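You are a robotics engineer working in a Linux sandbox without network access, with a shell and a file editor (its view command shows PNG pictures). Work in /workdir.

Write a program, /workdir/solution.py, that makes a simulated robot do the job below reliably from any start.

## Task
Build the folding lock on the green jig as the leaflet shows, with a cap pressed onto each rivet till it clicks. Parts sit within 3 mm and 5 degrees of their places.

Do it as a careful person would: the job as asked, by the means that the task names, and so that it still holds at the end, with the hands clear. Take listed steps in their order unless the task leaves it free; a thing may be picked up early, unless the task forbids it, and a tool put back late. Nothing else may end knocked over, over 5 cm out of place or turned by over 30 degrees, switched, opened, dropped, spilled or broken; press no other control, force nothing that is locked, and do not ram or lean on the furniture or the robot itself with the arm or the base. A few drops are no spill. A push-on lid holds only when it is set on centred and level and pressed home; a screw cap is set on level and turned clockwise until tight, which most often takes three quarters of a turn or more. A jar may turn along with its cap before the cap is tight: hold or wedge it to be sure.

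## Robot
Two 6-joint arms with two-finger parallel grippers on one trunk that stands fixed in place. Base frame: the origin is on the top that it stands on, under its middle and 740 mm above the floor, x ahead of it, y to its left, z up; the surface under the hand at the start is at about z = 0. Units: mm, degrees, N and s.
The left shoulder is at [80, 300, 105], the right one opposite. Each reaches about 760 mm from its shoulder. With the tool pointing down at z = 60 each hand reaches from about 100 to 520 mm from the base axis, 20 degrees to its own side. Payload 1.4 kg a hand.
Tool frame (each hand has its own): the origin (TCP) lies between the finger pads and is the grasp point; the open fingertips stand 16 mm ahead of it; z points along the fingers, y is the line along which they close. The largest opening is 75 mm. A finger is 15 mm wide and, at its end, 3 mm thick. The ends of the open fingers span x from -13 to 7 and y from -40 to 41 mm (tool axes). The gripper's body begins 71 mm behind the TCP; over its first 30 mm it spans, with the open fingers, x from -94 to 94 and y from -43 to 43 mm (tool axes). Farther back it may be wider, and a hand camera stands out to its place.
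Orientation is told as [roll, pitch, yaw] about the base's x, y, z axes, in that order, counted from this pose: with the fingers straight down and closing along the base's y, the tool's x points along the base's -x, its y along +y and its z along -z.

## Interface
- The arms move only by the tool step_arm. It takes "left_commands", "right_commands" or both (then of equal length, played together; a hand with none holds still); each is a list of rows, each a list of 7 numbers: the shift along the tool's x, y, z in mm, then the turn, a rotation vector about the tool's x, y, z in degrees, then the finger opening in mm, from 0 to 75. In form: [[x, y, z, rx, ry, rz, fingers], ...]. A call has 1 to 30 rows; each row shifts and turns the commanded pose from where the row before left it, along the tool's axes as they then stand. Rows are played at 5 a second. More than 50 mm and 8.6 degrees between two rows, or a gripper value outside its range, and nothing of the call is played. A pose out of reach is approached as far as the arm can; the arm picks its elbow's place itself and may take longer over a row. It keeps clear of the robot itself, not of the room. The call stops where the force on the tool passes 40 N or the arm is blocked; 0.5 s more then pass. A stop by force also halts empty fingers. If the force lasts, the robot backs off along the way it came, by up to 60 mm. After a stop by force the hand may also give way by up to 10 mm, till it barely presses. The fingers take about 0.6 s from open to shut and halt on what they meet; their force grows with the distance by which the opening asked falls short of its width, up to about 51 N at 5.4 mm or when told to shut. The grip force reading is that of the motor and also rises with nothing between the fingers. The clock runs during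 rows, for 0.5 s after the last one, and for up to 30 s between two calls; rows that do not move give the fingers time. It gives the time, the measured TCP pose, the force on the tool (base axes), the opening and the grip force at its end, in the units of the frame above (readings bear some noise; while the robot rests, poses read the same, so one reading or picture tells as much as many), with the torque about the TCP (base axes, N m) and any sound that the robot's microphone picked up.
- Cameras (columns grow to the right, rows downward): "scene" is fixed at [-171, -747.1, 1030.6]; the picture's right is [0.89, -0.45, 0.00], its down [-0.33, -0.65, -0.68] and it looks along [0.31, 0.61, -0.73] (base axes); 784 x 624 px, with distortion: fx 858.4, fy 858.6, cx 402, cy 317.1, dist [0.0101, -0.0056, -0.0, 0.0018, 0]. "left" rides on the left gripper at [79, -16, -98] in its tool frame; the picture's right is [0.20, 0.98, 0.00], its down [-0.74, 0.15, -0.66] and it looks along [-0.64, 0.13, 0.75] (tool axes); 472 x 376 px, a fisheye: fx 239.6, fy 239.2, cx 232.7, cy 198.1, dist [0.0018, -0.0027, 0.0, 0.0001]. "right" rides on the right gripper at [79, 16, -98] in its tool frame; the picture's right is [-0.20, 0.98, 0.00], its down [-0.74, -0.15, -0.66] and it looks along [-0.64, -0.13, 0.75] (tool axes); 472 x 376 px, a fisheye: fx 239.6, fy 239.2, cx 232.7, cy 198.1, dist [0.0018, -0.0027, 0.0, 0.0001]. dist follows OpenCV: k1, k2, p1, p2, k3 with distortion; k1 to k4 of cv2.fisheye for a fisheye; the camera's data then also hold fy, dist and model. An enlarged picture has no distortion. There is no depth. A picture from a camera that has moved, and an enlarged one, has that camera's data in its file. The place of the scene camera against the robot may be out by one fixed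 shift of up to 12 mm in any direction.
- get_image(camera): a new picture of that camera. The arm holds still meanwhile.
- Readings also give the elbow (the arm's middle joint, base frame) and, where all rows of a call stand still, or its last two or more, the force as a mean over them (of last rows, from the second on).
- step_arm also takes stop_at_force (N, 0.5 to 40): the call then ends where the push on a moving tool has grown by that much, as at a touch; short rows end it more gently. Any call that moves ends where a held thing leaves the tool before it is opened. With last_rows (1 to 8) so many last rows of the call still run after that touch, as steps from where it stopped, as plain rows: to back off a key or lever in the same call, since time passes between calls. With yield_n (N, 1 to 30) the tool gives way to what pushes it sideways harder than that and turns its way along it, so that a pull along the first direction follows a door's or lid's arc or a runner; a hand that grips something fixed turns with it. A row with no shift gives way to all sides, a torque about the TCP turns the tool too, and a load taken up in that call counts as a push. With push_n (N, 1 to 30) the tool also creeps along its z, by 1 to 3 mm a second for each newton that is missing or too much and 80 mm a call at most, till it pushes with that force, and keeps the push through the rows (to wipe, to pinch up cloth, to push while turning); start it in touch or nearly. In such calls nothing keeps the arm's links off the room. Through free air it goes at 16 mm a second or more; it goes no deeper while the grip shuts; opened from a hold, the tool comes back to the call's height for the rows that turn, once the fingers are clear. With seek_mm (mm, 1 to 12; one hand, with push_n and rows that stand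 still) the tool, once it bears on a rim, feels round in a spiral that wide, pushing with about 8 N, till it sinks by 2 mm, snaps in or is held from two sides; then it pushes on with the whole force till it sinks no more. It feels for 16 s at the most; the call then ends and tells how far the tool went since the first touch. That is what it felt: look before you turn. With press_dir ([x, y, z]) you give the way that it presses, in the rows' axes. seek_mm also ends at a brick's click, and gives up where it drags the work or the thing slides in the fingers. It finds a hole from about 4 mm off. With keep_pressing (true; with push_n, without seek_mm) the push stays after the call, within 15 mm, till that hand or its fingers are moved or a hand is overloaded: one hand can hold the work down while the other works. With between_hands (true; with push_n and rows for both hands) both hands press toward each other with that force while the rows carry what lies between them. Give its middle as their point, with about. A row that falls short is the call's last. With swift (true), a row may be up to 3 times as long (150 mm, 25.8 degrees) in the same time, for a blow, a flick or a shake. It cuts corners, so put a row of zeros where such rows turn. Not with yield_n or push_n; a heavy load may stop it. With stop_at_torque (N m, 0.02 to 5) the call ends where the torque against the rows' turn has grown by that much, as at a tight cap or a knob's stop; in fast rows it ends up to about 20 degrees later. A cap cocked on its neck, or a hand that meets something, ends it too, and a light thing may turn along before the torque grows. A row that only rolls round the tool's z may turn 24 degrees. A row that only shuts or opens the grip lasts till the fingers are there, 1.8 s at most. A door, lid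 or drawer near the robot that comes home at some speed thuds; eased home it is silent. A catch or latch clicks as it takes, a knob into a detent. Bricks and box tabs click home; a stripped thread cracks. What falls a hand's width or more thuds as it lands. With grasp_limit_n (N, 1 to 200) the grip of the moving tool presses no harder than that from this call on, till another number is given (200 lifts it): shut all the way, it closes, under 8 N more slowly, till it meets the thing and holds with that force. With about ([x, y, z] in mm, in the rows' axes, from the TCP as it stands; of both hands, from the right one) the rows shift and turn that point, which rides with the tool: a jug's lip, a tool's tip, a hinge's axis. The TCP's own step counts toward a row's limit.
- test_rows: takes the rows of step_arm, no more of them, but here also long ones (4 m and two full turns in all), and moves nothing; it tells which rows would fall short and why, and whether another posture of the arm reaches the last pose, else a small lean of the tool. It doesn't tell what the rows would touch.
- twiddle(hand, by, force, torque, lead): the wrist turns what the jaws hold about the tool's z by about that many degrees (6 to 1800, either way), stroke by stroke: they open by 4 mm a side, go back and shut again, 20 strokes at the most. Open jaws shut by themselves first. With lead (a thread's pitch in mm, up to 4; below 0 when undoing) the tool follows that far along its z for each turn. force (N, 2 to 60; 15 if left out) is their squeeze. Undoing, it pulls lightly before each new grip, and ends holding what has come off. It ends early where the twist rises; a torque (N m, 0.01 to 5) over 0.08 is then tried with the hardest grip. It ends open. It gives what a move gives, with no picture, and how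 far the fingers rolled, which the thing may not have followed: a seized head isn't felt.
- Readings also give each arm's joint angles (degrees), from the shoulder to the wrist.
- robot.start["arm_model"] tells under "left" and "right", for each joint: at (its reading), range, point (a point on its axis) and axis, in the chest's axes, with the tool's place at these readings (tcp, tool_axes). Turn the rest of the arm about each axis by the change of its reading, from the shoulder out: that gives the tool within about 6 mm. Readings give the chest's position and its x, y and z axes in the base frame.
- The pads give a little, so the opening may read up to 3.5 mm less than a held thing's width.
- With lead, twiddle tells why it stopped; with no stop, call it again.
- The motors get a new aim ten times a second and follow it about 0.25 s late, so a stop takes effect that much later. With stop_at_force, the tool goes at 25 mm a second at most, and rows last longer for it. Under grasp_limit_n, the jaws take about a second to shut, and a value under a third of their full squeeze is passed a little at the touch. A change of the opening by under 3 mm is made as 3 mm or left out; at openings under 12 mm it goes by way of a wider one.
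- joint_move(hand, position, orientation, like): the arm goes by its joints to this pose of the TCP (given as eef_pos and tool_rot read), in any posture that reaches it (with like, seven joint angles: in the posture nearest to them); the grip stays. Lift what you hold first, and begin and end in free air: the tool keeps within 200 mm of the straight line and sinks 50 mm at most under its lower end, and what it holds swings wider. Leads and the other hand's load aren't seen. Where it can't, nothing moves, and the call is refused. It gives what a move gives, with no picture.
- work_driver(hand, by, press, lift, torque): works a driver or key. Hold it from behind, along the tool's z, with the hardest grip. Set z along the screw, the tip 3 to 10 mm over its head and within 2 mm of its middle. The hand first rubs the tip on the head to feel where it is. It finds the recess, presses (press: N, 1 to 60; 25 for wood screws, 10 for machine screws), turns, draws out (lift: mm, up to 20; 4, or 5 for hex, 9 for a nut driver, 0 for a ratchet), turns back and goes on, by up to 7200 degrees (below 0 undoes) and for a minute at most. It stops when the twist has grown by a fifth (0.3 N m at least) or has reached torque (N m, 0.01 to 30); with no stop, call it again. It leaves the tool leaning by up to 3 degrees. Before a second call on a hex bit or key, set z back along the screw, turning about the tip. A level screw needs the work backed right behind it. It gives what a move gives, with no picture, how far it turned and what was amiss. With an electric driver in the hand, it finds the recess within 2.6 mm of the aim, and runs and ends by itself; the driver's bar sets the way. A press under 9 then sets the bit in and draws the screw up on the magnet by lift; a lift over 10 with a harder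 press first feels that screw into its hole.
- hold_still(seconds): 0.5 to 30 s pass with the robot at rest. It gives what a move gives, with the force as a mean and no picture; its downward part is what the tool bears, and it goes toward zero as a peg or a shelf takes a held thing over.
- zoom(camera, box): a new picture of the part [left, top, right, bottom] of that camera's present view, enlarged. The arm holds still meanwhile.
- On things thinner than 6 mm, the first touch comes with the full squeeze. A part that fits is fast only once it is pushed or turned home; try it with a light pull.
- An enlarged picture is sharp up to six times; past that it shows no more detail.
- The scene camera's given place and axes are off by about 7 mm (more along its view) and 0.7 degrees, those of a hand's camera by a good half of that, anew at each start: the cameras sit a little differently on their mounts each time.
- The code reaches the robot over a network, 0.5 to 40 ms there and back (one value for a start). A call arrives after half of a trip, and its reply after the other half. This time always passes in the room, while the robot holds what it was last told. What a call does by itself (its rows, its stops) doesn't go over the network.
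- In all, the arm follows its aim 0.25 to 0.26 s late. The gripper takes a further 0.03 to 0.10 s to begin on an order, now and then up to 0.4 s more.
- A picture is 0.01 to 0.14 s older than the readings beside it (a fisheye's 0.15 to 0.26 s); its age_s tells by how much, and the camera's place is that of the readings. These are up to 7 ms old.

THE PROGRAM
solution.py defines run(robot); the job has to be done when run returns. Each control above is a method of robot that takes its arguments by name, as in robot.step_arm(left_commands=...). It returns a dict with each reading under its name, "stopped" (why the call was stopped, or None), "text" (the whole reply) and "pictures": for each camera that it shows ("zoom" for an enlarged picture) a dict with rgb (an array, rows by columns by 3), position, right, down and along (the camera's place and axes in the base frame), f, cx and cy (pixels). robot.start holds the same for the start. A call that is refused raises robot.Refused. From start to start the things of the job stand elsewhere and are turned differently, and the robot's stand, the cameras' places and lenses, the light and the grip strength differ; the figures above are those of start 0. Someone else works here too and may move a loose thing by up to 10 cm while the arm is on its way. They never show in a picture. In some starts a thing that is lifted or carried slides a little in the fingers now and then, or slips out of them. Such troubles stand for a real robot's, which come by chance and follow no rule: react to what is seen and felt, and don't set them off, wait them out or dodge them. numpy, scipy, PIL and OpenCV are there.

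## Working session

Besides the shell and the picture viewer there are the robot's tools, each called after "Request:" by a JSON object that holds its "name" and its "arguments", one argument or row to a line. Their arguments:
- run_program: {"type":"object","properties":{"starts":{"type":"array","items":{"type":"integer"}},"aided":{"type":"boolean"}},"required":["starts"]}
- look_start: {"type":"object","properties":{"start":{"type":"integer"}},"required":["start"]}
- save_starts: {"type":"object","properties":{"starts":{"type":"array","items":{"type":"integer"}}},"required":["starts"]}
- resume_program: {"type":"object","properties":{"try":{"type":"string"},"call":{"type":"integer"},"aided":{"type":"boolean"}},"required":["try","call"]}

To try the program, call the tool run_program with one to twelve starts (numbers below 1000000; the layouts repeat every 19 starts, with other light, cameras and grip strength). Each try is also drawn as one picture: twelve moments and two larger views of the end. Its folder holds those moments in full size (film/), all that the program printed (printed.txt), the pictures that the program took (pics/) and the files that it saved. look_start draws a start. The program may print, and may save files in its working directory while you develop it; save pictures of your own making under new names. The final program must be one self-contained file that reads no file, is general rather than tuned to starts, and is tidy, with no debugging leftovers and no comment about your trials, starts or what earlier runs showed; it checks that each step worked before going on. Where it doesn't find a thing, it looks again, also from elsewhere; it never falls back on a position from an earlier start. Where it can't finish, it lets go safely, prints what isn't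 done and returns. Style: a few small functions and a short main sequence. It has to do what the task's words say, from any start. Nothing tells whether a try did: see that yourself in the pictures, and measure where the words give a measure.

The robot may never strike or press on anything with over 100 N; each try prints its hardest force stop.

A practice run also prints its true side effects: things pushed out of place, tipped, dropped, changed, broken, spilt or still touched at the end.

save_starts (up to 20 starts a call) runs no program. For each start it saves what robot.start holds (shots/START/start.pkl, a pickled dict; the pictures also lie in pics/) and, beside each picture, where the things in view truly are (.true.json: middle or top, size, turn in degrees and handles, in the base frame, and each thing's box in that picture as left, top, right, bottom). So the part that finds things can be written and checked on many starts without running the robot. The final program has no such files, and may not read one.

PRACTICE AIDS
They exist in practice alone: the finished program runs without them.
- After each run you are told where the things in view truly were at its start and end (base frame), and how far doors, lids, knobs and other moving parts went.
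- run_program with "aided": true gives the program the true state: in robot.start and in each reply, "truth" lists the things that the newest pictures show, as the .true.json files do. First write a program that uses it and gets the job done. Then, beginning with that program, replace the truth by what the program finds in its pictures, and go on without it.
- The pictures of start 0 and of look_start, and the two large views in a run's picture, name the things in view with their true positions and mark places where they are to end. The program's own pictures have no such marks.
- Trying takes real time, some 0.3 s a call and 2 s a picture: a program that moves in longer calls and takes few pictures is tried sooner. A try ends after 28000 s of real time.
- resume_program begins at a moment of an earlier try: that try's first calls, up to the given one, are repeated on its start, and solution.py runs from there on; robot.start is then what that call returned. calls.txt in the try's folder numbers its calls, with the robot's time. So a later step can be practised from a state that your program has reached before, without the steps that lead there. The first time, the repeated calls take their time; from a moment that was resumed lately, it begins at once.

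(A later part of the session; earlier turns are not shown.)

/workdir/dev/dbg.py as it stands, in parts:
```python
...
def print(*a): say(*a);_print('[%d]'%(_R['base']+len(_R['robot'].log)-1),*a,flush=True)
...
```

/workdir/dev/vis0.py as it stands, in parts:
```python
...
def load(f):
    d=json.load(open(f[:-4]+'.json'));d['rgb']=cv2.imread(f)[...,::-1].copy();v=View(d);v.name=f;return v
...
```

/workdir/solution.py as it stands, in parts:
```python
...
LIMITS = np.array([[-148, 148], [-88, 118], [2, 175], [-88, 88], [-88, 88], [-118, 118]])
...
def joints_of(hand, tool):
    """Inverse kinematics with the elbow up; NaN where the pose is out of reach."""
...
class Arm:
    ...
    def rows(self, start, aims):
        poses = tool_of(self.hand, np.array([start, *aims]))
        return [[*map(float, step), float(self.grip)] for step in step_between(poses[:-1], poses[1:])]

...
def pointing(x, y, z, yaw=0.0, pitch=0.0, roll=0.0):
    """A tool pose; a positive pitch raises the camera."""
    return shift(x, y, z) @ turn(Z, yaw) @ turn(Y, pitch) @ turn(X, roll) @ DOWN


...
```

```bash
cd /workdir; cat dev/dbg.py dev/log.py dev/lib.py dev/l.sh dev/m2.py dev/s24.py dev/t4.py; ls runs
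```

```text
import os as _os, time as _time
_K={k.name:k for k in (RIVET,CAP,LINK,HEAD)};_R={'n':0,'base':0,'t0':_time.time()}
def calls(b): return _R['base']+len(b.robot.log)-1
_print=print
def say(*a):
    with open('dbg.txt','a') as f: _print('[%d]'%(_R['base']+len(_R['robot'].log)-1),*a,file=f)
def print(*a): say(*a);_print('[%d]'%(_R['base']+len(_R['robot'].log)-1),*a,flush=True)
def save_state(b,what):
    s=dict(arms=[{k:getattr(a,k) for k in('errors','tint','lens','lag','aim','trail','grip','parked','mount','clicked')}|{'load':a.load and (a.load.kind.name,a.load.pose)} for a in b.arms],
      jig=b.jig,failures=b.failures,boards=[p for _,p in b.boards],built=[SLOTS.index(x) for x in b.built],loose=[(p.kind.name,p.pose) for p in b.loose],tall=b.tall.astype(np.float16),random=b.random)
    if _os.path.exists('states.pkl') or True:
        _R.setdefault('states',{})[calls(b)]=_pickle.dumps({**s,'tall':None,'arms':[{**a,'lens':None} for a in s['arms']]})
        _pickle.dump((_R['states'],s['tall'],[a['lens'] for a in s['arms']]),open('states.pkl','wb'))
def load_state(robot,run,call):
    states,tall,lenses=_pickle.load(open(f'/workdir/runs/{run}/states.pkl','rb'));s=_pickle.loads(states[call])
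    robot.start=dict(robot.start,pictures={'right':lenses[0],'left':lenses[1]});b=Bench(robot)
    for a,d,l in zip(b.arms,s['arms'],lenses):
        a.__dict__.update(d);a.lens=l;a.load=d['load'] and Part(_K[d['load'][0]],d['load'][1])
    b.jig,b.tall,b.random=s['jig'],tall.astype(np.float32),s['random'];b.boards=[(TRAY[0][0],p) for p in s['boards']]
    b.built=[SLOTS[i] for i in s['built']];b.loose=[Part(_K[k],p) for k,p in s['loose']];_R['base']=call
    return b
def _shot(name,view,items,text=''):
    im=view.rgb[...,::-1].astype(np.float32);im=np.clip(im*min(3,230/np.percentile(im,99)),0,255).astype(np.uint8).copy()
    for (pieces,pose,around),col in zip(items,[(0,255,255),(255,0,255),(255,255,0)]):
        e=Edges(view,pieces,pose,around)
        for u in view.project(carry(pose,e.points[e.sharp])): cv2.circle(im,tuple(int(x) for x in np.rint(u*8)),6,col,-1,cv2.LINE_AA,3)
    n=_R['base']+len(_R['robot'].log)-1;cv2.putText(im,'%d %s %s'%(n,name,text),(4,16),0,.55,(255,255,255),2)
    _os.makedirs('dbg',exist_ok=True);cv2.imwrite('dbg/%04d_%s.jpg'%(n,name),im)
def _ypr(t): return np.array([heading(-t[:3,0]),np.degrees(np.arcsin(t[2,0])),np.degrees(np.arcsin(t[2,1]))]).round()
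_find=find
def find(views,pieces,poses,*a,**k):
    f=_find(views,pieces,poses,*a,**k);_R['last']=(views,pieces,f,a[3] if len(a)>3 else k.get('around',()));return f
_track=track
def track(views,pieces,*a,**k):
    f=_track(views,pieces,*a,**k);_R['last']=(views,pieces,f,a[3] if len(a)>3 else ());return f
_recognise=recognise
def recognise(bench,views,kind,place,reach):
    f=_recognise(bench,views,kind,place,reach);_R['rec']=(views,f);return f
_examine=examine
def examine(bench,arm,part):
    before=part.pose
    try: _examine(bench,arm,part)
    finally:
        v,f=_R['rec'];say('  examine %.2f'%f.match,step_between(before,f.pose));_shot('exam',v[0],[(part.kind.pieces,f.pose,())],'%.2f'%f.match)
_measure_hold=measure_hold
def measure_hold(arm,views):
    before=arm.load.pose;r=_measure_hold(arm,views);v,p,f,_=_R['last']
    say('  hold %.2f w%.1f'%(f.match,arm.opening),step_between(before,f.pose)@base_axes(before).T);_shot('hold',v[-1],[(p,f.pose,())],'%.2f'%f.match);return r
_sight_jig=sight_jig
def sight_jig(bench,arm,views,jig):
    try: return _sight_jig(bench,arm,views,jig)
    finally:
        v,p,f,around=_R['last'];_R['jig']=f.pose;say('  jig %.2f %.0f'%(f.match,f.length),'at tool',carry(f.pose@inv(jig),arm.tool[:3,3])-arm.tool[:3,3],step_between(jig,f.pose)[3:])
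        _shot('jigw',v[0],[(p,f.pose,around)],'%.2f'%f.match);_shot('jigz',v[-1],[(p,f.pose,around)])
_pick=pick
def pick(bench,arm,part,tool):
    save_state(bench,'pick');say('pick',arm.hand,part.kind.name,part.middle,'tilt %.0f'%angle_between(part.pose[:3,2],np.array([0,0,1])),'ypr',_ypr(tool));_pick(bench,arm,part,tool)
_set_down=set_down
def set_down(bench,arm,tool,place):
    save_state(bench,'down');say('down',arm.hand,place[:3,3],'tilt %.0f'%angle_between(place[:3,2],np.array([0,0,1])),'ypr',_ypr(tool));_set_down(bench,arm,tool,place)
_build_in=build_in
def build_in(bench,arm,slot,tool):
    save_state(bench,'build');say('BUILD',arm.hand,slot.name,'ypr',_ypr(tool),'t=%.0f real %.0f'%(arm.reply['t'],_time.time()-_R['t0']));_build_in(bench,arm,slot,tool)
_approach=Arm.approach
def approach(self,tool,tol):
    n=len(self.robot.log);_approach(self,tool,tol);say('  approach x%d'%(len(self.robot.log)-n),step_between(tool,self.tool)@base_axes(tool).T)
Arm.approach=approach
_push=push
def push(arm,tool,force):
    g=_push(arm,tool,force);t=arm.reply['text']
    say('  push %d: gap %.1f'%(force,g),(arm.tool-tool)[:2,3],arm.reply[arm.hand+'_contact_force'],arm.reply.get('heard',''),'w%.1f'%arm.opening);return g
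_sits=sits
def sits(bench,arm,slot,jig):
    ok=_sits(bench,arm,slot,jig);v,p,f,around=_R['last'];d=step_between(_R['jig']@slot.pose,f.pose)
    say('  seat',slot.name,'OK' if ok else 'BAD','%.2f %.0f'%(f.match,f.length),d);_shot('seat',v[-1],[(p,f.pose,around)],'%.2f %s'%(f.match,ok));return ok
_descend=Arm.descend
def descend(self,tool):
    n=len(self.robot.log);_descend(self,tool);say('  descend x%d'%(len(self.robot.log)-n),(self.tool-tool)[:3,3])
Arm.descend=descend
_fingertips=press_with_fingertips
def press_with_fingertips(*a): say('  fingertips');_fingertips(*a)
_admit=admit
def admit(bench,fits,margin=0):
    n=len(bench.loose);_admit(bench,fits,margin)
    for p in bench.loose[n:]: say('  admit',p.kind.name,p.middle,'tilt %.0f'%angle_between(p.pose[:3,2],np.array([0,0,1])),'%.2f'%[f for k,f in fits if f.pose is p.pose][0].match)
def verdict(robot):
    T={}
    for c in('scene',):
        t=robot.get_image(camera=c).get('truth')
        if not t: return
    J=[x for x in t if 'jig' in x['name']][0];W=shift(*J['centre'][:2])@turn(Z,J['yaw']);bad=[]
    for s in SLOTS[6:]:
        c=carry(W,s.middle+(s.pose[:3,0]*16.4 if s.kind is HEAD else 0));key={'rivet':'steel','cap':'cap','link':'black','lock head':'head'}[s.kind.name]
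        m=min([x for x in t if key in x['name']],key=lambda x:norm(x['centre']-c),default=None)
        if m is None or norm(m['centre']-c)>3.2 or m['tilt']>4: bad.append((s.name,m and (np.round(m['centre']-c).tolist(),m['tilt'])))
    print('VERDICT','ok' if not bad else bad[:4],len(bad))
_scan=scan
def scan(bench):
    save_state(bench,'scan');_scan(bench);say('scan missing',[missing(bench,k) for k in _K.values()],'real %.0f'%(_time.time()-_R['t0']))
def run(robot):
    robot=_R['robot']=Log(robot)
    try:
        if RESUME: bench=load_state(robot,*RESUME)
        else: bench=Bench(robot);survey(bench)
        work(bench,MISHAPS)
        if not bench.open_slots: print('faulty',[s.name for s in inspect(bench)])
        withdraw(bench)
        print('built',len(bench.built),'t %.0f real %.0f'%(bench.arms[0].reply['t'],_time.time()-_R['t0']));verdict(robot)
    finally: robot.save()
import pickle as _pickle
np.set_printoptions(precision=2,suppress=True,linewidth=200)
class Log:
    def __init__(s,robot): s.r=robot;s.log=[];s.Refused=robot.Refused;s.start=robot.start;s.tag=None;s.log.append(('start',{},s.strip(robot.start),None))
    def strip(s,r): return {k:(v if k!='pictures' else {c:{a:b for a,b in p.items() if a!='rgb'} for c,p in v.items()}) for k,v in r.items()}
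    def __getattr__(s,n):
        def f(**k):
            r=getattr(s.r,n)(**k);s.log.append((n,k,s.strip(r),s.tag));return r
        return f
    def save(s): _pickle.dump(s.log,open('log.pkl','wb'))
import sys,os,json,glob,pickle,time
import numpy as np
np.set_printoptions(precision=2,suppress=True,linewidth=190)
for _f in sorted(glob.glob('/workdir/src/p*.py')): exec(compile(open(_f).read(),_f,'exec'))
def loadpic(f):
    d=json.load(open(f[:-4]+'.json'));d['rgb']=cv2.imread(f)[...,::-1].copy();return d
def picpose(p):
    T=shift(*p['position']);U,_,V=np.linalg.svd(np.array([p['right'],p['down'],p['along']]).T);T[:3,:3]=U@V;return T
def picfiles(run,log):
    fs=sorted([f for f in glob.glob(run+'/pics/*.png') if not os.path.basename(f).startswith('000')],key=lambda f:int(os.path.basename(f).split('_')[0]))
    idx=[i for i,l in enumerate(log) if l[0] in('get_image','zoom')]
    return dict(zip(idx,fs))
def overlay(view,items,k=2,gain=None,text=''):
    im=view.rgb[...,::-1].astype(np.float32);g=gain or min(3,230/np.percentile(im,99));im=cv2.resize(np.clip(im*g,0,255).astype(np.uint8),None,fx=k,fy=k,interpolation=cv2.INTER_CUBIC)
    for (pieces,pose,around),col in zip(items,[(0,255,255),(255,0,255),(255,255,0),(0,0,255)]*9):
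        e=Edges(view,pieces,pose,around)
        for u in view.project(carry(pose,e.points[e.sharp])): cv2.circle(im,tuple(int(x) for x in np.rint(((u+.5)*k-.5)*8)),5 if k>1 else 4,col,-1,cv2.LINE_AA,3)
    for i,t in enumerate(text.split('\n')): cv2.putText(im,t,(4,14+14*i),0,.45,(255,255,255),1)
    return im
def sheet(ims,out,cols=3,scale=1):
    h=max(i.shape[0] for i in ims);w=max(i.shape[1] for i in ims);M=np.zeros((-(-len(ims)//cols)*h,cols*w,3),np.uint8)
    for n,i in enumerate(ims): r,c=divmod(n,cols);M[r*h:r*h+i.shape[0],c*w:c*w+i.shape[1]]=i
    cv2.imwrite(out,M if scale==1 else cv2.resize(M,None,fx=scale,fy=scale,interpolation=cv2.INTER_AREA))
I4=np.eye(4)
class Replay:
    """plays a logged run back, ignoring the arguments"""
    class Refused(Exception): pass
    def __init__(s,run):
        s.log=pickle.load(open(run+'/log.pkl','rb'));s.files=picfiles(run,s.log);s.i=0;s.run=run
        s.start=dict(s.log[0][2]);s.start['pictures']={c:dict(p,rgb=cv2.imread(f'{run}/pics/000_{c}.png')[...,::-1].copy()) for c,p in s.start['pictures'].items()}
    def reply(s,i):
        r=dict(s.log[i][2])
        if i in s.files: r['pictures']={c:dict(p,rgb=cv2.imread(s.files[i])[...,::-1].copy()) for c,p in r['pictures'].items()}
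        return r
    def __getattr__(s,n):
        def f(**k):
            s.i+=1;assert s.log[s.i][0]==n,(s.i,n,s.log[s.i][0]);return s.reply(s.i)
        return f
def rundir(st,first=12):
    return [d for d in sorted(glob.glob(f'/workdir/runs/*_start{st}')) if int(os.path.basename(d)[:3])>=first][0]
def logged_views(run):
    r=Replay(run);arms={h:Arm(r,h) for h in('right','left')};views=[]
    for i,(n,k,rep,tag) in enumerate(r.log[1:],1):
        if n=='step_arm':
            for h in arms:
                if h+'_commands' in k: arms[h].take(rep)
        if n=='get_image': views.append(arms[k['camera']].view(r.reply(i)['pictures'][k['camera']]))
    return r,arms,views
TRUTH=pickle.load(open('/workdir/dev/truth.pkl','rb'))
def truth(st,name=''): return [t for t in TRUTH[st%19] if name in t['name']]
def calibrated(st,first=14):
    r,arms,views=logged_views(rundir(st,first));cal,jig=pickle.load(open(f'/workdir/tmp/cal{st}.pkl','rb'))
    for h,a in arms.items(): a.mount,a.errors=cal[h]
    for v in views: v.arm.locate(v)
    for a in arms.values(): gauge_tint(a,[v for v in views[:14] if v.arm is a])
    b=Bench(r);b.arms=[arms['right'],arms['left']];b.jig=jig
    T=truth(st,'jig')[0];b.W=jig@inv(shift(*T['centre'][:2])@turn(Z,T['yaw']))
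    return b,views
def show_plan(m):
    m=np.nan_to_num(m,nan=0);g=m[...,2];im=np.exp(np.dstack([m[...,1]+g,g,m[...,0]+g]))
    return np.clip(im*220/np.percentile(im,99),0,255).astype(np.uint8)[::-1,::-1].copy()
def plan_px(p,k=1):
    c=(np.asarray(p)[...,:2]-PLAN[0,0])/CELL;return np.stack([(PLAN.shape[1]-1-c[...,1]+.5)*k-.5,(PLAN.shape[0]-1-c[...,0]+.5)*k-.5],-1)
import resource
def rss(): return resource.getrusage(resource.RUSAGE_SELF).ru_maxrss//1024
def loaded(run):
    """bench and all views (with .tag, .i) of a run that saved cal.pkl"""
    r=Replay(run);arms={h:Arm(r,h) for h in('right','left')};views=[];cal,jig=pickle.load(open(run+'/cal.pkl','rb'))
    for h,a in arms.items(): a.mount,a.errors=cal[h]
    for i,(n,k,rep,tag) in enumerate(r.log[1:],1):
        if n=='step_arm':
            for h in arms:
                if h+'_commands' in k: arms[h].take(rep)
        if n in('get_image','zoom'):
            v=arms[k['camera']].view(r.reply(i)['pictures'][k['camera'] if n=='get_image' else 'zoom']);v.tag,v.i=tag,i;views.append(v)
    for a in arms.values(): gauge_tint(a,[v for v in views[:14] if v.arm is a])
    b=Bench(r);b.arms=[arms['right'],arms['left']];b.jig=jig;st=int(run.rstrip('/').split('start')[1])
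    T=truth(st,'jig')[0];b.W=jig@inv(shift(*T['centre'][:2])@turn(Z,T['yaw']))
    return b,views
_K={k.name:k for k in (RIVET,CAP,LINK,HEAD)}
def at(run,first,last):
    """bench at the last saved state <= first, and the views of the calls first..last"""
    run='/workdir/runs/'+run;r=Replay(run);states,tall,lenses=pickle.load(open(run+'/states.pkl','rb'))
    s=pickle.loads(states[max([c for c in states if c<=first] or [min(states)])]);b=Bench(r)
    for a,d in zip(b.arms,s['arms']): a.errors,a.tint,a.mount=d['errors'],d['tint'],d['mount'];a.load=d['load'] and Part(_K[d['load'][0]],d['load'][1])
    b.jig,b.tall,b.random=s['jig'],tall.astype(np.float32),s['random'];b.boards=[(TRAY[0][0],p) for p in s['boards']]
    b.built=[SLOTS[i] for i in s['built']];b.loose=[Part(_K[k],p) for k,p in s['loose']];arms={a.hand:a for a in b.arms};views=[]
    for i,(n,k,rep,tag) in enumerate(r.log[1:last+1],1):
        if n=='step_arm':
            for h in arms:
                if h+'_commands' in k: arms[h].take(rep)
        if n in('get_image','zoom') and i>=first and k['camera']!='scene':
            v=arms[k['camera']].view(r.reply(i)['pictures'][k['camera'] if n=='get_image' else 'zoom']);v.i,v.zoomed,v.truth=i,n=='zoom',rep.get('truth');views.append(v)
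    T=truth(int(run.split('start')[1]),'jig')[0];b.W=b.jig@inv(shift(*T['centre'][:2])@turn(Z,T['yaw']))
    return b,views
#!/bin/bash
# l.sh run from to [exclude]
awk -v a=$2 -v b=$3 '{n=substr($1,2)+0} n>=a&&n<=b' /workdir/runs/$1/dbg.txt | grep -v "${4:-approach\|descend\|jig \|admit}" | sed 's/  */ /g' | cut -c1-110
import sys,glob,cv2,numpy as np
# m2.py size run:call:pattern ...
S=int(sys.argv[1]);fs=[]
for a in sys.argv[2:]:
    run,calls,pat=a.split(':')
    for c in calls.split(','): fs+=sorted(glob.glob(f'/workdir/runs/{run}/dbg/{int(c):04d}_{pat}*.jpg'))
cols=1520//S;ims=[cv2.imread(f) for f in fs];ims=[cv2.resize(i,None,fx=S/max(i.shape),fy=S/max(i.shape),interpolation=cv2.INTER_AREA) for i in ims]
h=max(i.shape[0] for i in ims);M=np.zeros((-(-len(ims)//cols)*h,cols*S,3),np.uint8)
for n,i in enumerate(ims): r,c=divmod(n,cols);M[r*h:r*h+i.shape[0],c*S:c*S+i.shape[1]]=i
cv2.imwrite('/workdir/tmp/o.png',M);print(len(fs))
__name__='x';exec(open('dev/s22.py').read())
for run in sys.argv[1:]:
    T=track(run)
    for i,(h,A,q,r) in T.items():
        if r['stopped'] or 'out of reach' in r['text']:
            print(run,i,h,len(A),'aim',A[-1],'q',q,'tcp',tool_of(h,A[-1])[:3,3],[l for l in r['text'].split('\n') if ':' not in l[:24] or 'reach' in l or 'stop' in l])
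exec(open('dev/lib.py').read())
from multiprocessing import Pool
Zs=pickle.load(open('tmp/zooms.pkl','rb'))
rng=np.random.default_rng(0)
def cls(z):
    r=[t for t in z['T'] if 'steel' in t[0]]
    if r: return 'stand' if r[0][3]<20 else 'lie'
    return 'cap' if any('cap' in t[0] for t in z['T']) else 'none'
N=dict(stand=25,lie=130,cap=20,none=110)
sel=[]
for c,n in N.items():
    some=[z for z in Zs if cls(z)==c];sel+=[some[i] for i in rng.permutation(len(some))[:n]]
def mk(z):
    v=View(dict(z['pic'],rgb=cv2.imdecode(z['pic']['rgb'],1)),z['pose'],moved(z['tool'],[*fingers(z['opening']),(PALM,shift(-40))]))
    b=Bench.__new__(Bench);b.jig=z['jig'];b.boards=[(TRAY[0][0],p) for p in z['boards']];b.built=[SLOTS[i] for i in z['built']];b.loose=[];b.tall=TRUNK
    return v,b
def one(n):
    z=sel[n];v,b=mk(z);f=recognise(b,[v],RIVET,shift(*z['spot'][:2]),12 if z['exam'] else 15)
    r=[t for t in z['T'] if 'steel' in t[0]];m=carry(f.pose,RIVET.middle)
    t=min(r,key=lambda t:norm(t[1]-m)) if r else None
    return dict(n=n,c=cls(z),match=f.match,length=f.length,pose=f.pose,err=norm((t[1]-m)[:2]) if r else -1,tilt=angle_between(f.pose[:3,2],np.array([0,0,1])),ttilt=t[3] if r else 0,dyaw=(heading(f.pose[:3,2])-t[2])%360 if r else 0)
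if __name__=='__main__':
    with Pool(2) as p: R=p.map(one,range(len(sel)),4)
    pickle.dump(R,open('tmp/t4.pkl','wb'))
    for c in N:
        r=[x for x in R if x['c']==c];m=np.array([x['match'] for x in r])
        print(c,len(r),'match pct',np.percentile(m,[0,5,15,50,85,95,100]),'' if c in('cap','none') else ('err',np.percentile([x['err'] for x in r],[50,85,95,100]),'wrong',sum(x['err']>5 or abs(x['tilt']-x['ttilt'])>25 for x in r)))
    bad=sorted([x for x in R if x['c'] in('lie','stand')],key=lambda x:x['match']-(x['err']>6.5 or abs(x['tilt']-x['ttilt'])>25))[:15]+sorted([x for x in R if x['c'] in('none','cap')],key=lambda x:-x['match'])[:10]
    ims=[]
    for x in bad:
        v,b=mk(sel[x['n']]);im=overlay(v,[(RIVET.pieces,x['pose'],())],1);im=cv2.resize(im,(300,300),interpolation=cv2.INTER_AREA)
        cv2.putText(im,'%d %s %.2f e%.1f'%(x['n'],x['c'],x['match'],x['err']),(4,16),0,.55,(255,255,255),2);ims.append(im)
    sheet(ims,'tmp/o.png',5)
002_start17
003_start17
004_start17
006_start28
006_start36
007_start36
008_start36
009_start36
010_start36
011_start36
012_start0
012_start1
012_start2
012_start3
012_start4
012_start5
012_start6
012_start7
012_start8
012_start9
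013_start10
013_start11
013_start12
013_start13
013_start14
013_start15
013_start16
013_start17
013_start18
014_start20
014_start21
014_start22
014_start23
014_start25
014_start26
014_start32
014_start36
015_start38
015_start39
015_start40
015_start44
015_start47
015_start49
015_start52
015_start54
016_start39
016_start41
017_start38
017_start39
017_start49
017_start54
018_start38
018_start39
019_start38
019_start39
019_start49
019_start54
020_start38
021_start58
021_start59
021_start60
021_start61
021_start62
021_start63
021_start64
021_start65
```

```bash
cd /workdir; export OMP_NUM_THREADS=1 OPENBLAS_NUM_THREADS=1; cat dev/s22.py; python3 dev/s24.py 021_start60 021_start65 021_start59 021_start61 021_start63 021_start64 2>&1 | cut -c1-420 | head -40
```

```text
exec(open('dev/lib.py').read())
def track(run):
    log=pickle.load(open(f'runs/{run}/log.pkl','rb'));out={};cmd={}
    def pose(r,h):
        p=shift(*r[h+'_eef_pos']);p[:3,:3]=Rotation.from_euler('xyz',r[h+'_tool_rot'],degrees=True).as_matrix();return p@DOWN
    for h in('left','right'): cmd[h]=pose(log[0][2],h)
    for i,(n,k,r,tag) in enumerate(log[1:],1):
        if n!='step_arm': continue
        for h in cmd:
            if h+'_commands' in k:
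                A=[]
                for row in k[h+'_commands']: cmd[h]=cmd[h]@motion(row);A.append(joints_of(h,cmd[h]))
                if r['stopped']: cmd[h]=pose(r,h)
                out[i]=(h,np.array(A),joints_of(h,pose(r,h)),r)
    return out
if __name__=='__main__':
    T=track(sys.argv[1]);ref=None
    for i in range(int(sys.argv[2]),int(sys.argv[3])):
        if i in T:
            h,A,q,r=T[i]
            if ref is None or i-1 not in T: ref=q;print()
            print(i,len(A),'stroke',(A-A[-1])[np.abs(A-A[-1]).sum(1).argmax()],'aim',A[-1]-ref,'q',q-ref,'e',A[-1]-q,'%.1f'%r['t'])
021_start60 890 right 18 aim [ 93.01 -26.75 141.51  56.32 -43.14 -76.87] q [ 77.68   3.97 113.51  57.9   -4.81 -86.09] tcp [ 133.21 -122.19   69.13] ["right hand out of reach, approached as far as the arm can: row 9 (row 9: the arm would meet the robot's body; short by 18.0 mm and 6.0 degrees)", "right joints allow a turn about the tool's z of: [30.0, 0.0]"]
021_start60 940 right 30 aim [-158.95    3.08  174.9    73.08   -9.3    29.35] q [ 96.55  -7.76 133.61  57.92 -20.32  38.96] tcp [ 165.51 -207.79   86.02] ["right hand out of reach, approached as far as the arm can: row 18 (row 18: the arm would meet the robot's body; short by 1.0 mm and 3.0 degrees)", "right joints allow a turn about the tool's z of: [170.0, 0.0]", 'the right forearm leant on something, up to 8 N']
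021_start65 1048 left 30 aim [-60.64   4.44 117.3   23.57 -17.6  -25.05] q [-115.38  -12.07  136.64   54.1    28.9   -90.22] tcp [219.5  -49.9   71.85] ["left hand out of reach, approached as far as the arm can: row 1 (row 1: the arm would meet the robot's body; short by 4.0 mm and 1.0 degrees)", "left joints allow a turn about the tool's z of: [20.0, 0.0]"]
021_start65 1051 left 30 aim [-39.68  24.43 166.64 -55.95 -35.58 122.64] q [-115.49  -12.11  135.6    55.34   28.91  -89.87] tcp [202.41  17.01 -22.86] ["left hand out of reach, approached as far as the arm can: row 1 (row 1: the arm would meet the robot's body; short by 27.0 mm and 6.0 degrees)", "left joints allow a turn about the tool's z of: [20.0, 0.0]"]
021_start65 1054 left 29 aim [ -74.83   16.04  120.39   27.91  -26.81 -116.76] q [-115.4   -12.12  135.49   55.42   28.91  -89.97] tcp [123.31 -86.05  -3.35] ["left hand out of reach, approached as far as the arm can: row 1 (row 1: the arm would meet the robot's body; short by 27.0 mm and 6.0 degrees)", "left joints allow a turn about the tool's z of: [20.0, 0.0]"]
021_start65 1057 left 29 aim [-54.21  56.46  98.04  -5.54 -68.18 -10.05] q [-115.54  -12.18  135.41   55.69   28.91  -89.88] tcp [ 192.17 -142.48  -89.27] ["left hand out of reach, approached as far as the arm can: row 1 (row 1: the arm would meet the robot's body; short by 27.0 mm and 6.0 degrees)", "left joints allow a turn about the tool's z of: [20.0, 0.0]"]
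021_start65 1060 left 30 aim [ -66.04  102.66  125.4  -139.21  -47.11 -141.53] q [-115.52  -12.17  135.38   55.7    28.91  -89.89] tcp [ 104.56  -54.39 -122.64] ["left hand out of reach, approached as far as the arm can: row 1 (row 1: the arm would meet the robot's body; short by 26.0 mm and 6.0 degrees)", "left joints allow a turn about the tool's z of: [20.0, 0.0]"]
021_start65 1062 left 30 aim [-38.44    nan    nan    nan -65.4  -26.38] q [-115.55  -12.16  135.37   55.72   28.91  -89.86] tcp [nan nan nan] ["left hand out of reach, approached as far as the arm can: row 2 (row 2: the arm would meet the robot's body; short by 16.0 mm and 7.0 degrees)", "left joints allow a turn about the tool's z of: [20.0, 0.0]"]
021_start61 294 left 15 aim [-36.27  21.18  89.24  71.01  -1.51  52.19] q [ -0.87   5.26 108.11  67.48  -1.25  63.55] tcp [305.29  71.47  83.33] ["left joints allow a turn about the tool's z of: [190.0, -50.0]", 'stopped in row 5 (left hand): the held thing left the tool; the commanded pose is now the measured one']
021_start61 556 left 5 aim [  2.3   27.49  79.8   74.47  -8.13 -94.64] q [  2.17  27.61  80.36  74.09  -7.86 -94.91] tcp [448.53 335.52  78.83] ["left joints allow a turn about the tool's z of: [20.0, -220.0]", 'stopped in row 5 (left hand): the held thing left the tool; the commanded pose is now the measured one']
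021_start63 1329 right 5 aim [ 66.12  11.83 103.88  56.64  -1.08 -32.99] q [ 66.31  11.7  103.88  56.98  -1.02 -32.85] tcp [169.04  -2.29  67.66] ["right joints allow a turn about the tool's z of: [80.0, -160.0]", 'stopped in row 5 (right hand): the held thing left the tool; the commanded pose is now the measured one']
```

```bash
cd /workdir; for s in 60 61 63 64 65; do echo == $s; grep -v "^\[[0-9]*\]   " runs/021_start$s/dbg.txt | sed 's/  */ /g' | cut -c1-100 | tail -32; done
```

```text
== 60
[542] down right [ 119.37 -116.14 8.56] tilt 99 ypr [30. 2. 0.]
[548] pick left rivet [ 130. -110. 6.62] tilt 99 ypr [30. 33. 0.]
[561] down left [99.37 83.86 8.56] tilt 99 ypr [30. 26. -0.]
[567] pick left rivet [110. 90. 6.62] tilt 99 ypr [30. 33. 0.]
[578] down left [99.37 83.86 8.56] tilt 99 ypr [30. 27. -0.]
[585] pick left rivet [110. 90. 6.62] tilt 99 ypr [30. 33. 0.]
[594] down left [99.37 83.86 8.56] tilt 99 ypr [30. 25. 0.]
[600] pick left rivet [110. 90. 6.62] tilt 99 ypr [30. 33. 0.]
[602] Trouble: a rivet is no longer where it was
[693] scan missing [0, 0, 0, 0] real 1209
[693] pick left rivet [111. 91.58 6.48] tilt 98 ypr [29. 32. -0.]
[701] down left [119.37 53.86 8.56] tilt 99 ypr [30. 31. -0.]
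[709] pick left rivet [130. 60. 6.62] tilt 99 ypr [30. 33. 0.]
[719] down left [119.37 53.86 8.56] tilt 99 ypr [30. 26. -0.]
[725] pick left rivet [130. 60. 6.62] tilt 99 ypr [30. 27. 0.]
[732] down left [109.37 146.14 8.56] tilt 99 ypr [-30. 26. -0.]
[738] pick right rivet [120. 140. 6.62] tilt 99 ypr [-30. 33. 0.]
[741] Trouble: a rivet is no longer where it was
[878] scan missing [0, 0, 0, 0] real 1526
[878] pick right rivet [123.22 141.7 6.74] tilt 99 ypr [-30. 33. 0.]
[889] down right [ 140. -110. 0.] tilt 0 ypr [ 15. -45. -0.]
[891] Trouble: the arm fell short
[892] down right [190. 20. 0.] tilt 0 ypr [ 75. -45. -0.]
[898] pick right rivet [190. 20. 12.43] tilt 0 ypr [45. -6. 0.]
[900] pick right rivet [187.37 8.82 12.28] tilt 1 ypr [15. 5. 0.]
[907] BUILD right rivet 5 ypr [121. 6. 0.] t=1611 real 1576
[921] pick right rivet [ 311.24 -420.2 6.2 ] tilt 99 ypr [93. 15. -0.]
[931] down right [110.63 -73.86 8.56] tilt 99 ypr [30. 10. -0.]
[939] pick right rivet [100. -80. 6.62] tilt 99 ypr [-150. 39. 0.]
[941] Trouble: the arm fell short
[944] built 5 t 1665 real 1627
[945] VERDICT [('link 1', ([-4.0, 268.0, 0.0], 0)), ('link 3', ([-4.0, 348.0, 0.0], 0)), ('link 5', 
== 61
[228] pick right rivet [ 195.38 -276.9 21.88] tilt 0 ypr [87. 6. 0.]
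[239] BUILD right rivet 5 ypr [134. 6. 0.] t=404 real 398
[255] pick right rivet [ 483.2 -238.51 12.9 ] tilt 1 ypr [-44. -6. 0.]
[267] BUILD right rivet 6 ypr [44. -6. 0.] t=438 real 435
[281] pick left link [308.18 333.12 19.76] tilt 1 ypr [89. -0. -1.]
[293] BUILD left link 1 ypr [18. -0. -0.] t=468 real 465
[295] Trouble: stopped in row 5 (left hand): the held thing left the tool; the commanded pose is now
[296] Trouble: the link is not between the fingers
[376] scan missing [0, 0, 1, 0] real 603
[376] pick left link [323.66 290.68 18.79] tilt 0 ypr [-95. 12. 0.]
[383] Trouble: the link is not between the fingers
[471] scan missing [0, 0, 1, 0] real 756
[471] pick left link [260. 333.55 19.98] tilt 1 ypr [-90. 13. 1.]
[479] BUILD left link 1 ypr [-162. 12. -0.] t=815 real 766
[493] pick left link [404.72 331.23 20.53] tilt 4 ypr [-90. 12. 4.]
[501] BUILD left link 3 ypr [-162. 11. 0.] t=840 real 794
[515] pick left link [212.26 334.23 19.75] tilt 1 ypr [-91. 19. 1.]
[523] BUILD left link 5 ypr [-162. 18. -0.] t=865 real 824
[549] pick left link [452.91 330.45 21.09] tilt 1 ypr [-91. -7. 1.]
[557] Trouble: stopped in row 5 (left hand): the held thing left the tool; the commanded pose is now
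[558] Trouble: the link is not between the fingers
[641] scan missing [0, 0, 1, 0] real 1049
[641] pick left link [451.38 330.75 20.7 ] tilt 1 ypr [89. -0. -0.]
[649] down left [180. -10. 0.] tilt 0 ypr [-90. -0. -0.]
[656] pick right link [180. -10. 3.5] tilt 0 ypr [90. -6. 0.]
[665] BUILD right link 2 ypr [-20. -6. 0.] t=1096 real 1093
[691] pick left link [364.41 345.18 19.71] tilt 5 ypr [-90. -12. 5.]
[694] pick left link [365.44 332.94 19.39] tilt 0 ypr [-89. -12. -0.]
[704] BUILD left link 4 ypr [-19. -12. -0.] t=1138 real 1157
[720] Trouble: there is no link within reach
[723] built 11 t 1123 real 1194
[724] VERDICT [('link 6', ([1.0, 40.0, -6.0], 0)), ('lock head', ([107.0, -447.0, -4.0], 10)), ('cap
== 63
[918] BUILD left rivet 5 ypr [88. 13. 0.] t=1674 real 1665
[934] pick left link [377.03 472.38 22.39] tilt 4 ypr [88. -0. -4.]
[944] down left [140. 60. 0.] tilt 0 ypr [-29. 1. -0.]
[950] pick left link [424.87 470.22 22.01] tilt 1 ypr [87. -7. -0.]
[959] down left [180. 120. 0.] tilt 0 ypr [-60. -6. -0.]
[965] pick left rivet [399.96 421.12 15.49] tilt 99 ypr [-2. -3. -0.]
[967] Trouble: a rivet is no longer where it was
[1089] scan missing [0, 0, 0, 0] real 1937
[1089] pick left rivet [311.09 -55.01 6.75] tilt 99 ypr [-99. -27. 0.]
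[1099] down left [230. 117.73 8.56] tilt 99 ypr [-91. -22. 0.]
[1108] pick left rivet [230. 130. 6.62] tilt 99 ypr [90. 39. 0.]
[1120] down left [240. 30. 0.] tilt 0 ypr [-30. -43. 0.]
[1128] pick left rivet [240. 30. 12.43] tilt 0 ypr [30. -6. 0.]
[1135] BUILD left rivet 6 ypr [28. -6. 0.] t=2027 real 2006
[1158] pick left link [281.41 476.28 21.36] tilt 1 ypr [88. -7. 0.]
[1169] BUILD left link 1 ypr [16. -7. -0.] t=2061 real 2046
[1183] pick left link [329.17 474.25 21.66] tilt 1 ypr [88. -7. -1.]
[1193] BUILD left link 3 ypr [16. -6. -0.] t=2087 real 2078
[1207] pick left link [180.19 119.26 2.36] tilt 2 ypr [-61. -5. 2.]
[1215] BUILD left link 5 ypr [16. -5. -0.] t=2112 real 2113
[1231] pick left link [472.81 468.54 20.94] tilt 1 ypr [-92. 1. 0.]
[1239] BUILD left link 2 ypr [-21. -0. -0.] t=2139 real 2149
[1260] pick right link [139.57 59.12 1.79] tilt 1 ypr [-30. 12. 1.]
[1271] down right [150. -50. 0.] tilt 0 ypr [30. 11. -0.]
[1279] pick left link [150. -50. 3.5] tilt 0 ypr [-150. -12. 0.]
[1291] BUILD left link 4 ypr [-20. -12. -0.] t=2206 real 2223
[1307] pick left link [521.05 466.68 21.11] tilt 2 ypr [-93. 19. -2.]
[1314] down left [180. -20. 0.] tilt 0 ypr [30. 18. -0.]
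[1322] pick right link [180. -20. 3.5] tilt 0 ypr [30. -6. 0.]
[1330] Trouble: stopped in row 5 (right hand): the held thing left the tool; the commanded pose is n
[1332] built 11 t 2267 real 2296
[1333] VERDICT [('link 6', ([0.0, 41.0, -6.0], 0)), ('lock head', ([131.0, -484.0, -9.0], 11)), ('ca
== 64
[151] BUILD right rivet 1 ypr [123. 6. -0.] t=293 real 266
[165] pick right rivet [ 321.78 -314.85 22.12] tilt 0 ypr [102. 6. 0.]
[173] BUILD right rivet 2 ypr [-57. 6. -0.] t=318 real 291
[194] pick right rivet [ 314.15 -393.08 22.21] tilt 0 ypr [83. 6. 0.]
[201] BUILD right rivet 3 ypr [-72. 6. -0.] t=352 real 329
[217] pick right rivet [ 415.32 -327.5 21.73] tilt 0 ypr [-106. 6. 0.]
[224] BUILD right rivet 4 ypr [-42. 6. -0.] t=380 real 359
[239] pick right rivet [ 380.23 -432.29 21.98] tilt 0 ypr [73. 6. -0.]
[247] BUILD right rivet 5 ypr [153. 6. -0.] t=407 real 389
[261] pick right rivet [ 527.8 -362.28 7.02] tilt 99 ypr [ 1. -9. 0.]
[268] down right [243.86 19.37 8.56] tilt 99 ypr [60. -3. 0.]
[276] pick left rivet [250. 30. 6.62] tilt 99 ypr [60. 39. 0.]
[289] down left [200. 10. 0.] tilt 0 ypr [-120. -43. -0.]
[295] pick right rivet [200. 10. 12.43] tilt 0 ypr [-30. 6. 0.]
[303] BUILD right rivet 6 ypr [-27. 6. -0.] t=494 real 473
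[319] pick left link [397.48 279.98 19.8 ] tilt 1 ypr [89. 1. -1.]
[328] down left [180. 60. 0.] tilt 0 ypr [-30. -0. -0.]
[335] pick right link [180. 60. 3.5] tilt 0 ypr [-30. 6. 0.]
[346] BUILD right link 1 ypr [-69. 5. 0.] t=550 real 522
[359] pick left link [349.83 280.22 19.16] tilt 1 ypr [ 89. -12. 1.]
[367] BUILD left link 3 ypr [-69. -12. -0.] t=576 real 550
[383] pick left link [253.65 281.01 17.97] tilt 1 ypr [ 89. -12. 1.]
[392] BUILD left link 5 ypr [-69. -13. -0.] t=608 real 586
[407] pick left link [446.24 279.1 18.98] tilt 1 ypr [89. -0. 1.]
[416] Trouble: there is no place for the link
[417] Trouble: there is no place for the link
[418] Trouble: there is no place for the link
[419] Trouble: there is no place for the link
[420] Trouble: there is no place for the link
[421] Trouble: there is no place for the link
[423] built 9 t 566 real 632
[424] VERDICT [('link 2', ([-39.0, -2.0, -6.0], 0)), ('link 4', ([-39.0, -2.0, -6.0], 0)), ('link 6'
== 65
[814] pick right lock head [ 474.27 -243.54 23. ] tilt 1 ypr [89. 1. -1.]
[824] down right [180. -30. 0.] tilt 0 ypr [30. 1. 0.]
[830] pick left lock head [180. -30. 15.3] tilt 0 ypr [30. 6. 0.]
[842] BUILD left lock head ypr [90. 6. 0.] t=1349 real 1566
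[863] pick left cap [ 228.56 -163.33 15. ] tilt 1 ypr [44. 13. 0.]
[870] BUILD left cap 1 ypr [-106. 13. 0.] t=1380 real 1611
[887] pick right cap [ 300.38 -174.85 14.74] tilt 1 ypr [133. 11. -1.]
[898] BUILD right cap 2 ypr [-46. 12. -0.] t=1424 real 1688
[911] pick right cap [ 395.31 -266.18 14.64] tilt 1 ypr [106. 6. -1.]
[922] down right [170. -50. 0.] tilt 0 ypr [-30. 7. -0.]
[928] pick left cap [170. -50. 6.3] tilt 0 ypr [30. 12. 0.]
[937] BUILD left cap 3 ypr [74. 13. -0.] t=1486 real 1767
[951] pick right cap [ 232.55 -317.4 14.57] tilt 1 ypr [-102. 5. -1.]
[960] BUILD right cap 4 ypr [-46. 7. 0.] t=1519 real 1833
[976] pick right cap [ 405. -393.55 9.13] tilt 88 ypr [-97. -34. -0.]
[986] down right [ 100. -100. 0.] tilt 0 ypr [-30. 37. 0.]
[994] pick right cap [ 100. -100. 6.3] tilt 0 ypr [15. 12. 0.]
[1002] BUILD right cap 5 ypr [149. 13. 0.] t=1576 real 1929
[1023] pick right cap [ 465.99 -133.8 6.09] tilt 180 ypr [ 60. -30. -0.]
[1032] down right [105.46 76.85 9. ] tilt 90 ypr [-30. 41. -0.]
[1038] pick left cap [100. 80. 9.] tilt 90 ypr [150. 36. 0.]
[1047] down left [210. -50. 0.] tilt 0 ypr [-90. -36. 0.]
[1049] Trouble: the arm fell short
[1050] down left [230. -10. 0.] tilt 0 ypr [-45. -36. 0.]
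[1052] Trouble: the arm fell short
[1053] down left [160. -30. 0.] tilt 0 ypr [-105. -36. 0.]
[1055] Trouble: the arm fell short
[1056] down left [180. 10. 0.] tilt 0 ypr [-105. -36. 0.]
[1058] Trouble: the arm fell short
[1059] down left [103.7 130. 9. ] tilt 90 ypr [-0. 24. -0.]
[1063] built 18 t 1630 real 2078
[1064] VERDICT [('cap 4', ([0.0, 80.0, 1.0], 0)), ('cap 6', ([119.0, 40.0, 1.0], 0))] 2
```

```bash
cd /workdir; dev/l.sh 021_start61 281 297 zzz; dev/l.sh 021_start61 370 384 zzz; dev/l.sh 021_start61 460 472 zzz;  dev/l.sh 021_start61 549 558 zzz; dev/l.sh 021_start61 630 642 zzz; dev/l.sh 021_start63 1322 1333 zzz; ls runs/021_start61 runs/021_start61/film; tail -30 runs/021_start61/printed.txt | cut -c1-250
```

```text
[281] jig 0.60 2587 at tool [-0.66 -0.32 -0.43] [ 0.48 0.48 -0.04]
[281] seat rivet 6 OK 0.72 124 [ 0.02 -0.07 0.22 0.15 -0. -0.01]
[281] pick left link [308.18 333.12 19.76] tilt 1 ypr [89. -0. -1.]
[284] examine 0.70 [-0.68 -0.47 2.14 0.89 0.66 0.06]
[287] approach x3 [-0.34 -0.42 -0.79 0.02 0.13 0.17]
[290] descend x3 [-0.08 -0.2 -0.49]
[293] hold 0.81 w23.0 [ 1. 0.35 0.87 -0.2 -0.3 0.27]
[293] BUILD left link 1 ypr [18. -0. -0.] t=468 real 465
[295] Trouble: stopped in row 5 (left hand): the held thing left the tool; the commanded pose is now the measu
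[296] Trouble: the link is not between the fingers
[376] admit cap [ 221.72 -224.53 14.43] tilt 1 0.94
[376] admit cap [ 214.89 -342.57 14.23] tilt 1 0.92
[376] admit cap [ 180.68 -222.91 14.12] tilt 1 0.91
[376] admit cap [ 265.78 -229.22 14.24] tilt 1 0.91
[376] admit cap [ 437.73 -262.85 14.58] tilt 0 0.79
[376] admit cap [ 371.17 -379.65 14.21] tilt 1 0.78
[376] scan missing [0, 0, 1, 0] real 603
[376] pick left link [323.66 290.68 18.79] tilt 0 ypr [-95. 12. 0.]
[378] examine 0.75 [ 0.8 -0.58 2.46 0.06 -0.64 0.07]
[379] approach x1 [-0.22 -0.2 0.61 -0.06 -0.1 -0.44]
[382] descend x3 [1.3 0.2 5.4]
[383] Trouble: the link is not between the fingers
[471] admit cap [ 265.84 -229.32 14.31] tilt 1 0.91
[471] scan missing [0, 0, 1, 0] real 756
[471] pick left link [260. 333.55 19.98] tilt 1 ypr [-90. 13. 1.]
[549] jig 0.63 1842 at tool [-0.21 0.47 0.86] [-0.01 0.16 0.01]
[549] seat link 5 OK 0.64 513 [ 0.05 -0.51 -0.71 -0.3 0.59 -0.67]
[549] pick left link [452.91 330.45 21.09] tilt 1 ypr [-91. -7. 1.]
[551] examine 0.76 [ 0.27 -0.34 0.1 -0.33 -1.25 -0.05]
[553] approach x2 [-0.34 -0.2 -1.64 0.1 0.32 -0.22]
[554] descend x1 [ 1.2 -0.6 0.54]
[557] Trouble: stopped in row 5 (left hand): the held thing left the tool; the commanded pose is now the measu
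[558] Trouble: the link is not between the fingers
[641] admit cap [ 265.01 -229.35 14.63] tilt 1 0.93
[641] admit cap [ 438.52 -263.51 14.4 ] tilt 1 0.91
[641] admit cap [ 221.04 -224.58 14.46] tilt 1 0.89
[641] admit cap [ 371.67 -380.56 14.17] tilt 1 0.87
[641] admit cap [ 214.13 -342.52 15.12] tilt 1 0.85
[641] admit cap [ 180.25 -222.95 15.21] tilt 1 0.76
[641] scan missing [0, 0, 1, 0] real 1049
[641] pick left link [451.38 330.75 20.7 ] tilt 1 ypr [89. -0. -0.]
[1322] pick right link [180. -20. 3.5] tilt 0 ypr [30. -6. 0.]
[1325] examine 0.82 [ 0.48 -1.12 0.88 0.1 -0.88 -0.45]
[1326] approach x1 [-0.44 -0.67 -0.21 0.26 -0.15 0.2 ]
[1327] descend x1 [-0.36 -0.3 0.78]
[1330] Trouble: stopped in row 5 (right hand): the held thing left the tool; the commanded pose is now the mea
[1332] built 11 t 2267 real 2296
[1333] VERDICT [('link 6', ([0.0, 41.0, -6.0], 0)), ('lock head', ([131.0, -484.0, -9.0], 11)), ('cap 1', ([-1
runs/021_start61:
calls.txt
dbg
dbg.txt
film
film.png
log.pkl
pics
printed.txt
solution.py
states.pkl

runs/021_start61/film:
00_0s.png
01_38s.png
02_83s.png
03_129s.png
04_197s.png
05_300s.png
06_370s.png
07_515s.png
08_722s.png
09_911s.png
10_1074s.png
11_1162s.png
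[295] Trouble: stopped in row 5 (left hand): the held thing left the tool; the commanded pose is now the measured one
[296] Trouble: the link is not between the fingers
[383] Trouble: the link is not between the fingers
[557] Trouble: stopped in row 5 (left hand): the held thing left the tool; the commanded pose is now the measured one
[558] Trouble: the link is not between the fingers
[720] Trouble: there is no link within reach
[723] built 11 t 1123 real 1194
[724] VERDICT [('link 6', ([1.0, 40.0, -6.0], 0)), ('lock head', ([107.0, -447.0, -4.0], 10)), ('cap 1', ([-98.0, -313.0, -23.0], 0)), ('cap 2', ([22.0, -273.0, -23.0], 0))] 8
```

```bash
cd /workdir; export OMP_NUM_THREADS=1 OPENBLAS_NUM_THREADS=1; cat > dev/tr.py <<'EOF'
import pickle,sys
run=sys.argv[1];log=pickle.load(open(f'runs/{run}/log.pkl','rb'));key=sys.argv[2]
for i in map(int,sys.argv[3:]):
    n,k,r,_=log[i];print(i,n,r.get('left_opening'),r.get('right_opening'),r.get('heard'))
    for t in r.get('truth') or []:
        if key in t['name']: print('    ',t['name'],t['centre'],t['yaw'],t['tilt'])
EOF
python3 dev/tr.py 021_start61 black 378 382 383 551 555; python3 dev/m2.py 500 021_start61:378,551,643:exam
```

```text
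378 zoom None None None
     black link [205.0, 335.0, 21.0] -90.0 0
     black link [253.0, 335.0, 21.0] -90.0 0
     black link [318.0, 294.0, 21.0] -94.0 0
     black link [349.0, 335.0, 21.0] -90.0 0
     black link [397.0, 335.0, 21.0] -90.0 0
     black link [445.0, 335.0, 21.0] -90.0 0
382 step_arm 34.9 74.9 None
     black link [205.0, 335.0, 21.0] -90.0 0
     black link [253.0, 335.0, 21.0] -90.0 0
     black link [318.0, 294.0, 21.0] -94.0 0
     black link [349.0, 335.0, 21.0] -90.0 0
     black link [397.0, 335.0, 21.0] -90.0 0
     black link [445.0, 335.0, 21.0] -90.0 0
383 step_arm 0.0 74.9 None
     black link [205.0, 335.0, 21.0] -90.0 0
     black link [253.0, 335.0, 21.0] -90.0 0
     black link [329.0, 296.0, 20.0] -91.0 0
     black link [354.0, 336.0, 21.0] -90.0 0
     black link [397.0, 335.0, 21.0] -90.0 0
     black link [445.0, 335.0, 21.0] -90.0 0
551 zoom None None None
     black link [306.0, -93.0, 22.0] -162.0 0
     black link [306.0, 67.0, 22.0] -162.0 0
     black link [333.0, 296.0, 21.0] -89.0 0
     black link [357.0, 337.0, 21.0] -89.0 0
     black link [306.0, -13.0, 22.0] -162.0 0
     black link [445.0, 335.0, 21.0] -90.0 0
555 step_arm 23.0 74.9 None
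     black link [306.0, -93.0, 22.0] -162.0 0
     black link [306.0, 67.0, 22.0] -162.0 0
     black link [333.0, 296.0, 21.0] -89.0 0
     black link [357.0, 337.0, 21.0] -89.0 0
     black link [306.0, -13.0, 22.0] -162.0 0
     black link [447.0, 335.0, 21.0] -90.0 0
3
```

View /workdir/tmp/o.png

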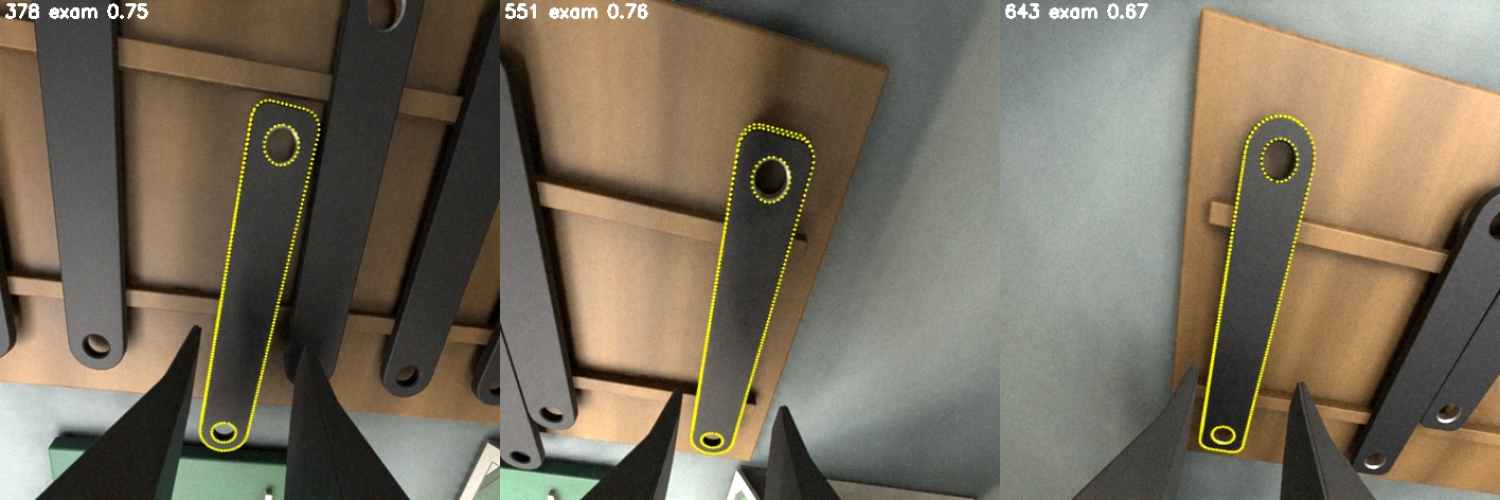

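```bash
cd /workdir; export OMP_NUM_THREADS=1 OPENBLAS_NUM_THREADS=1; cp -r src tmp/src_v21; cat src/p1* src/p2* src/p3* src/p4* > solution.py; cat >> solution.py <<'EOF'
import pickle
def run(robot):
    rng=np.random.default_rng(1);out=[]
    for hand,side in (('right',-1),('left',1)):
        arm=Arm(robot,hand);n=0
        while n<450:
            x,y,z,yaw,pitch,roll=rng.uniform([70,-180,10,-180,-52,-12],[280,480,110,180,52,12])
            q=joints_of(hand,pointing(x,y*side,z,yaw,pitch,roll))
            if np.isnan(q).any() or np.minimum(q-LIMITS[:,0],LIMITS[:,1]-q).min()<0 or q[2]<28: continue
            if rng.random()>0.15 and abs(q[0])<75 and q[2]<125: continue
            arm.grip=float(rng.choice([8,28,75]));aims=np.linspace(arm.q,q,31)[1:]
            try: r=robot.test_rows(**{hand+'_commands':arm.rows(arm.q,aims)});t=r['text']
            except robot.Refused as e: t='REFUSED '+str(e)
            out.append((hand,aims,arm.grip,t));n+=1
    pickle.dump(out,open('probe.pkl','wb'))
    for o in out[:12]: print(o[1][-1].round(),o[3][:400])
EOF
```

```text
(no output)
```

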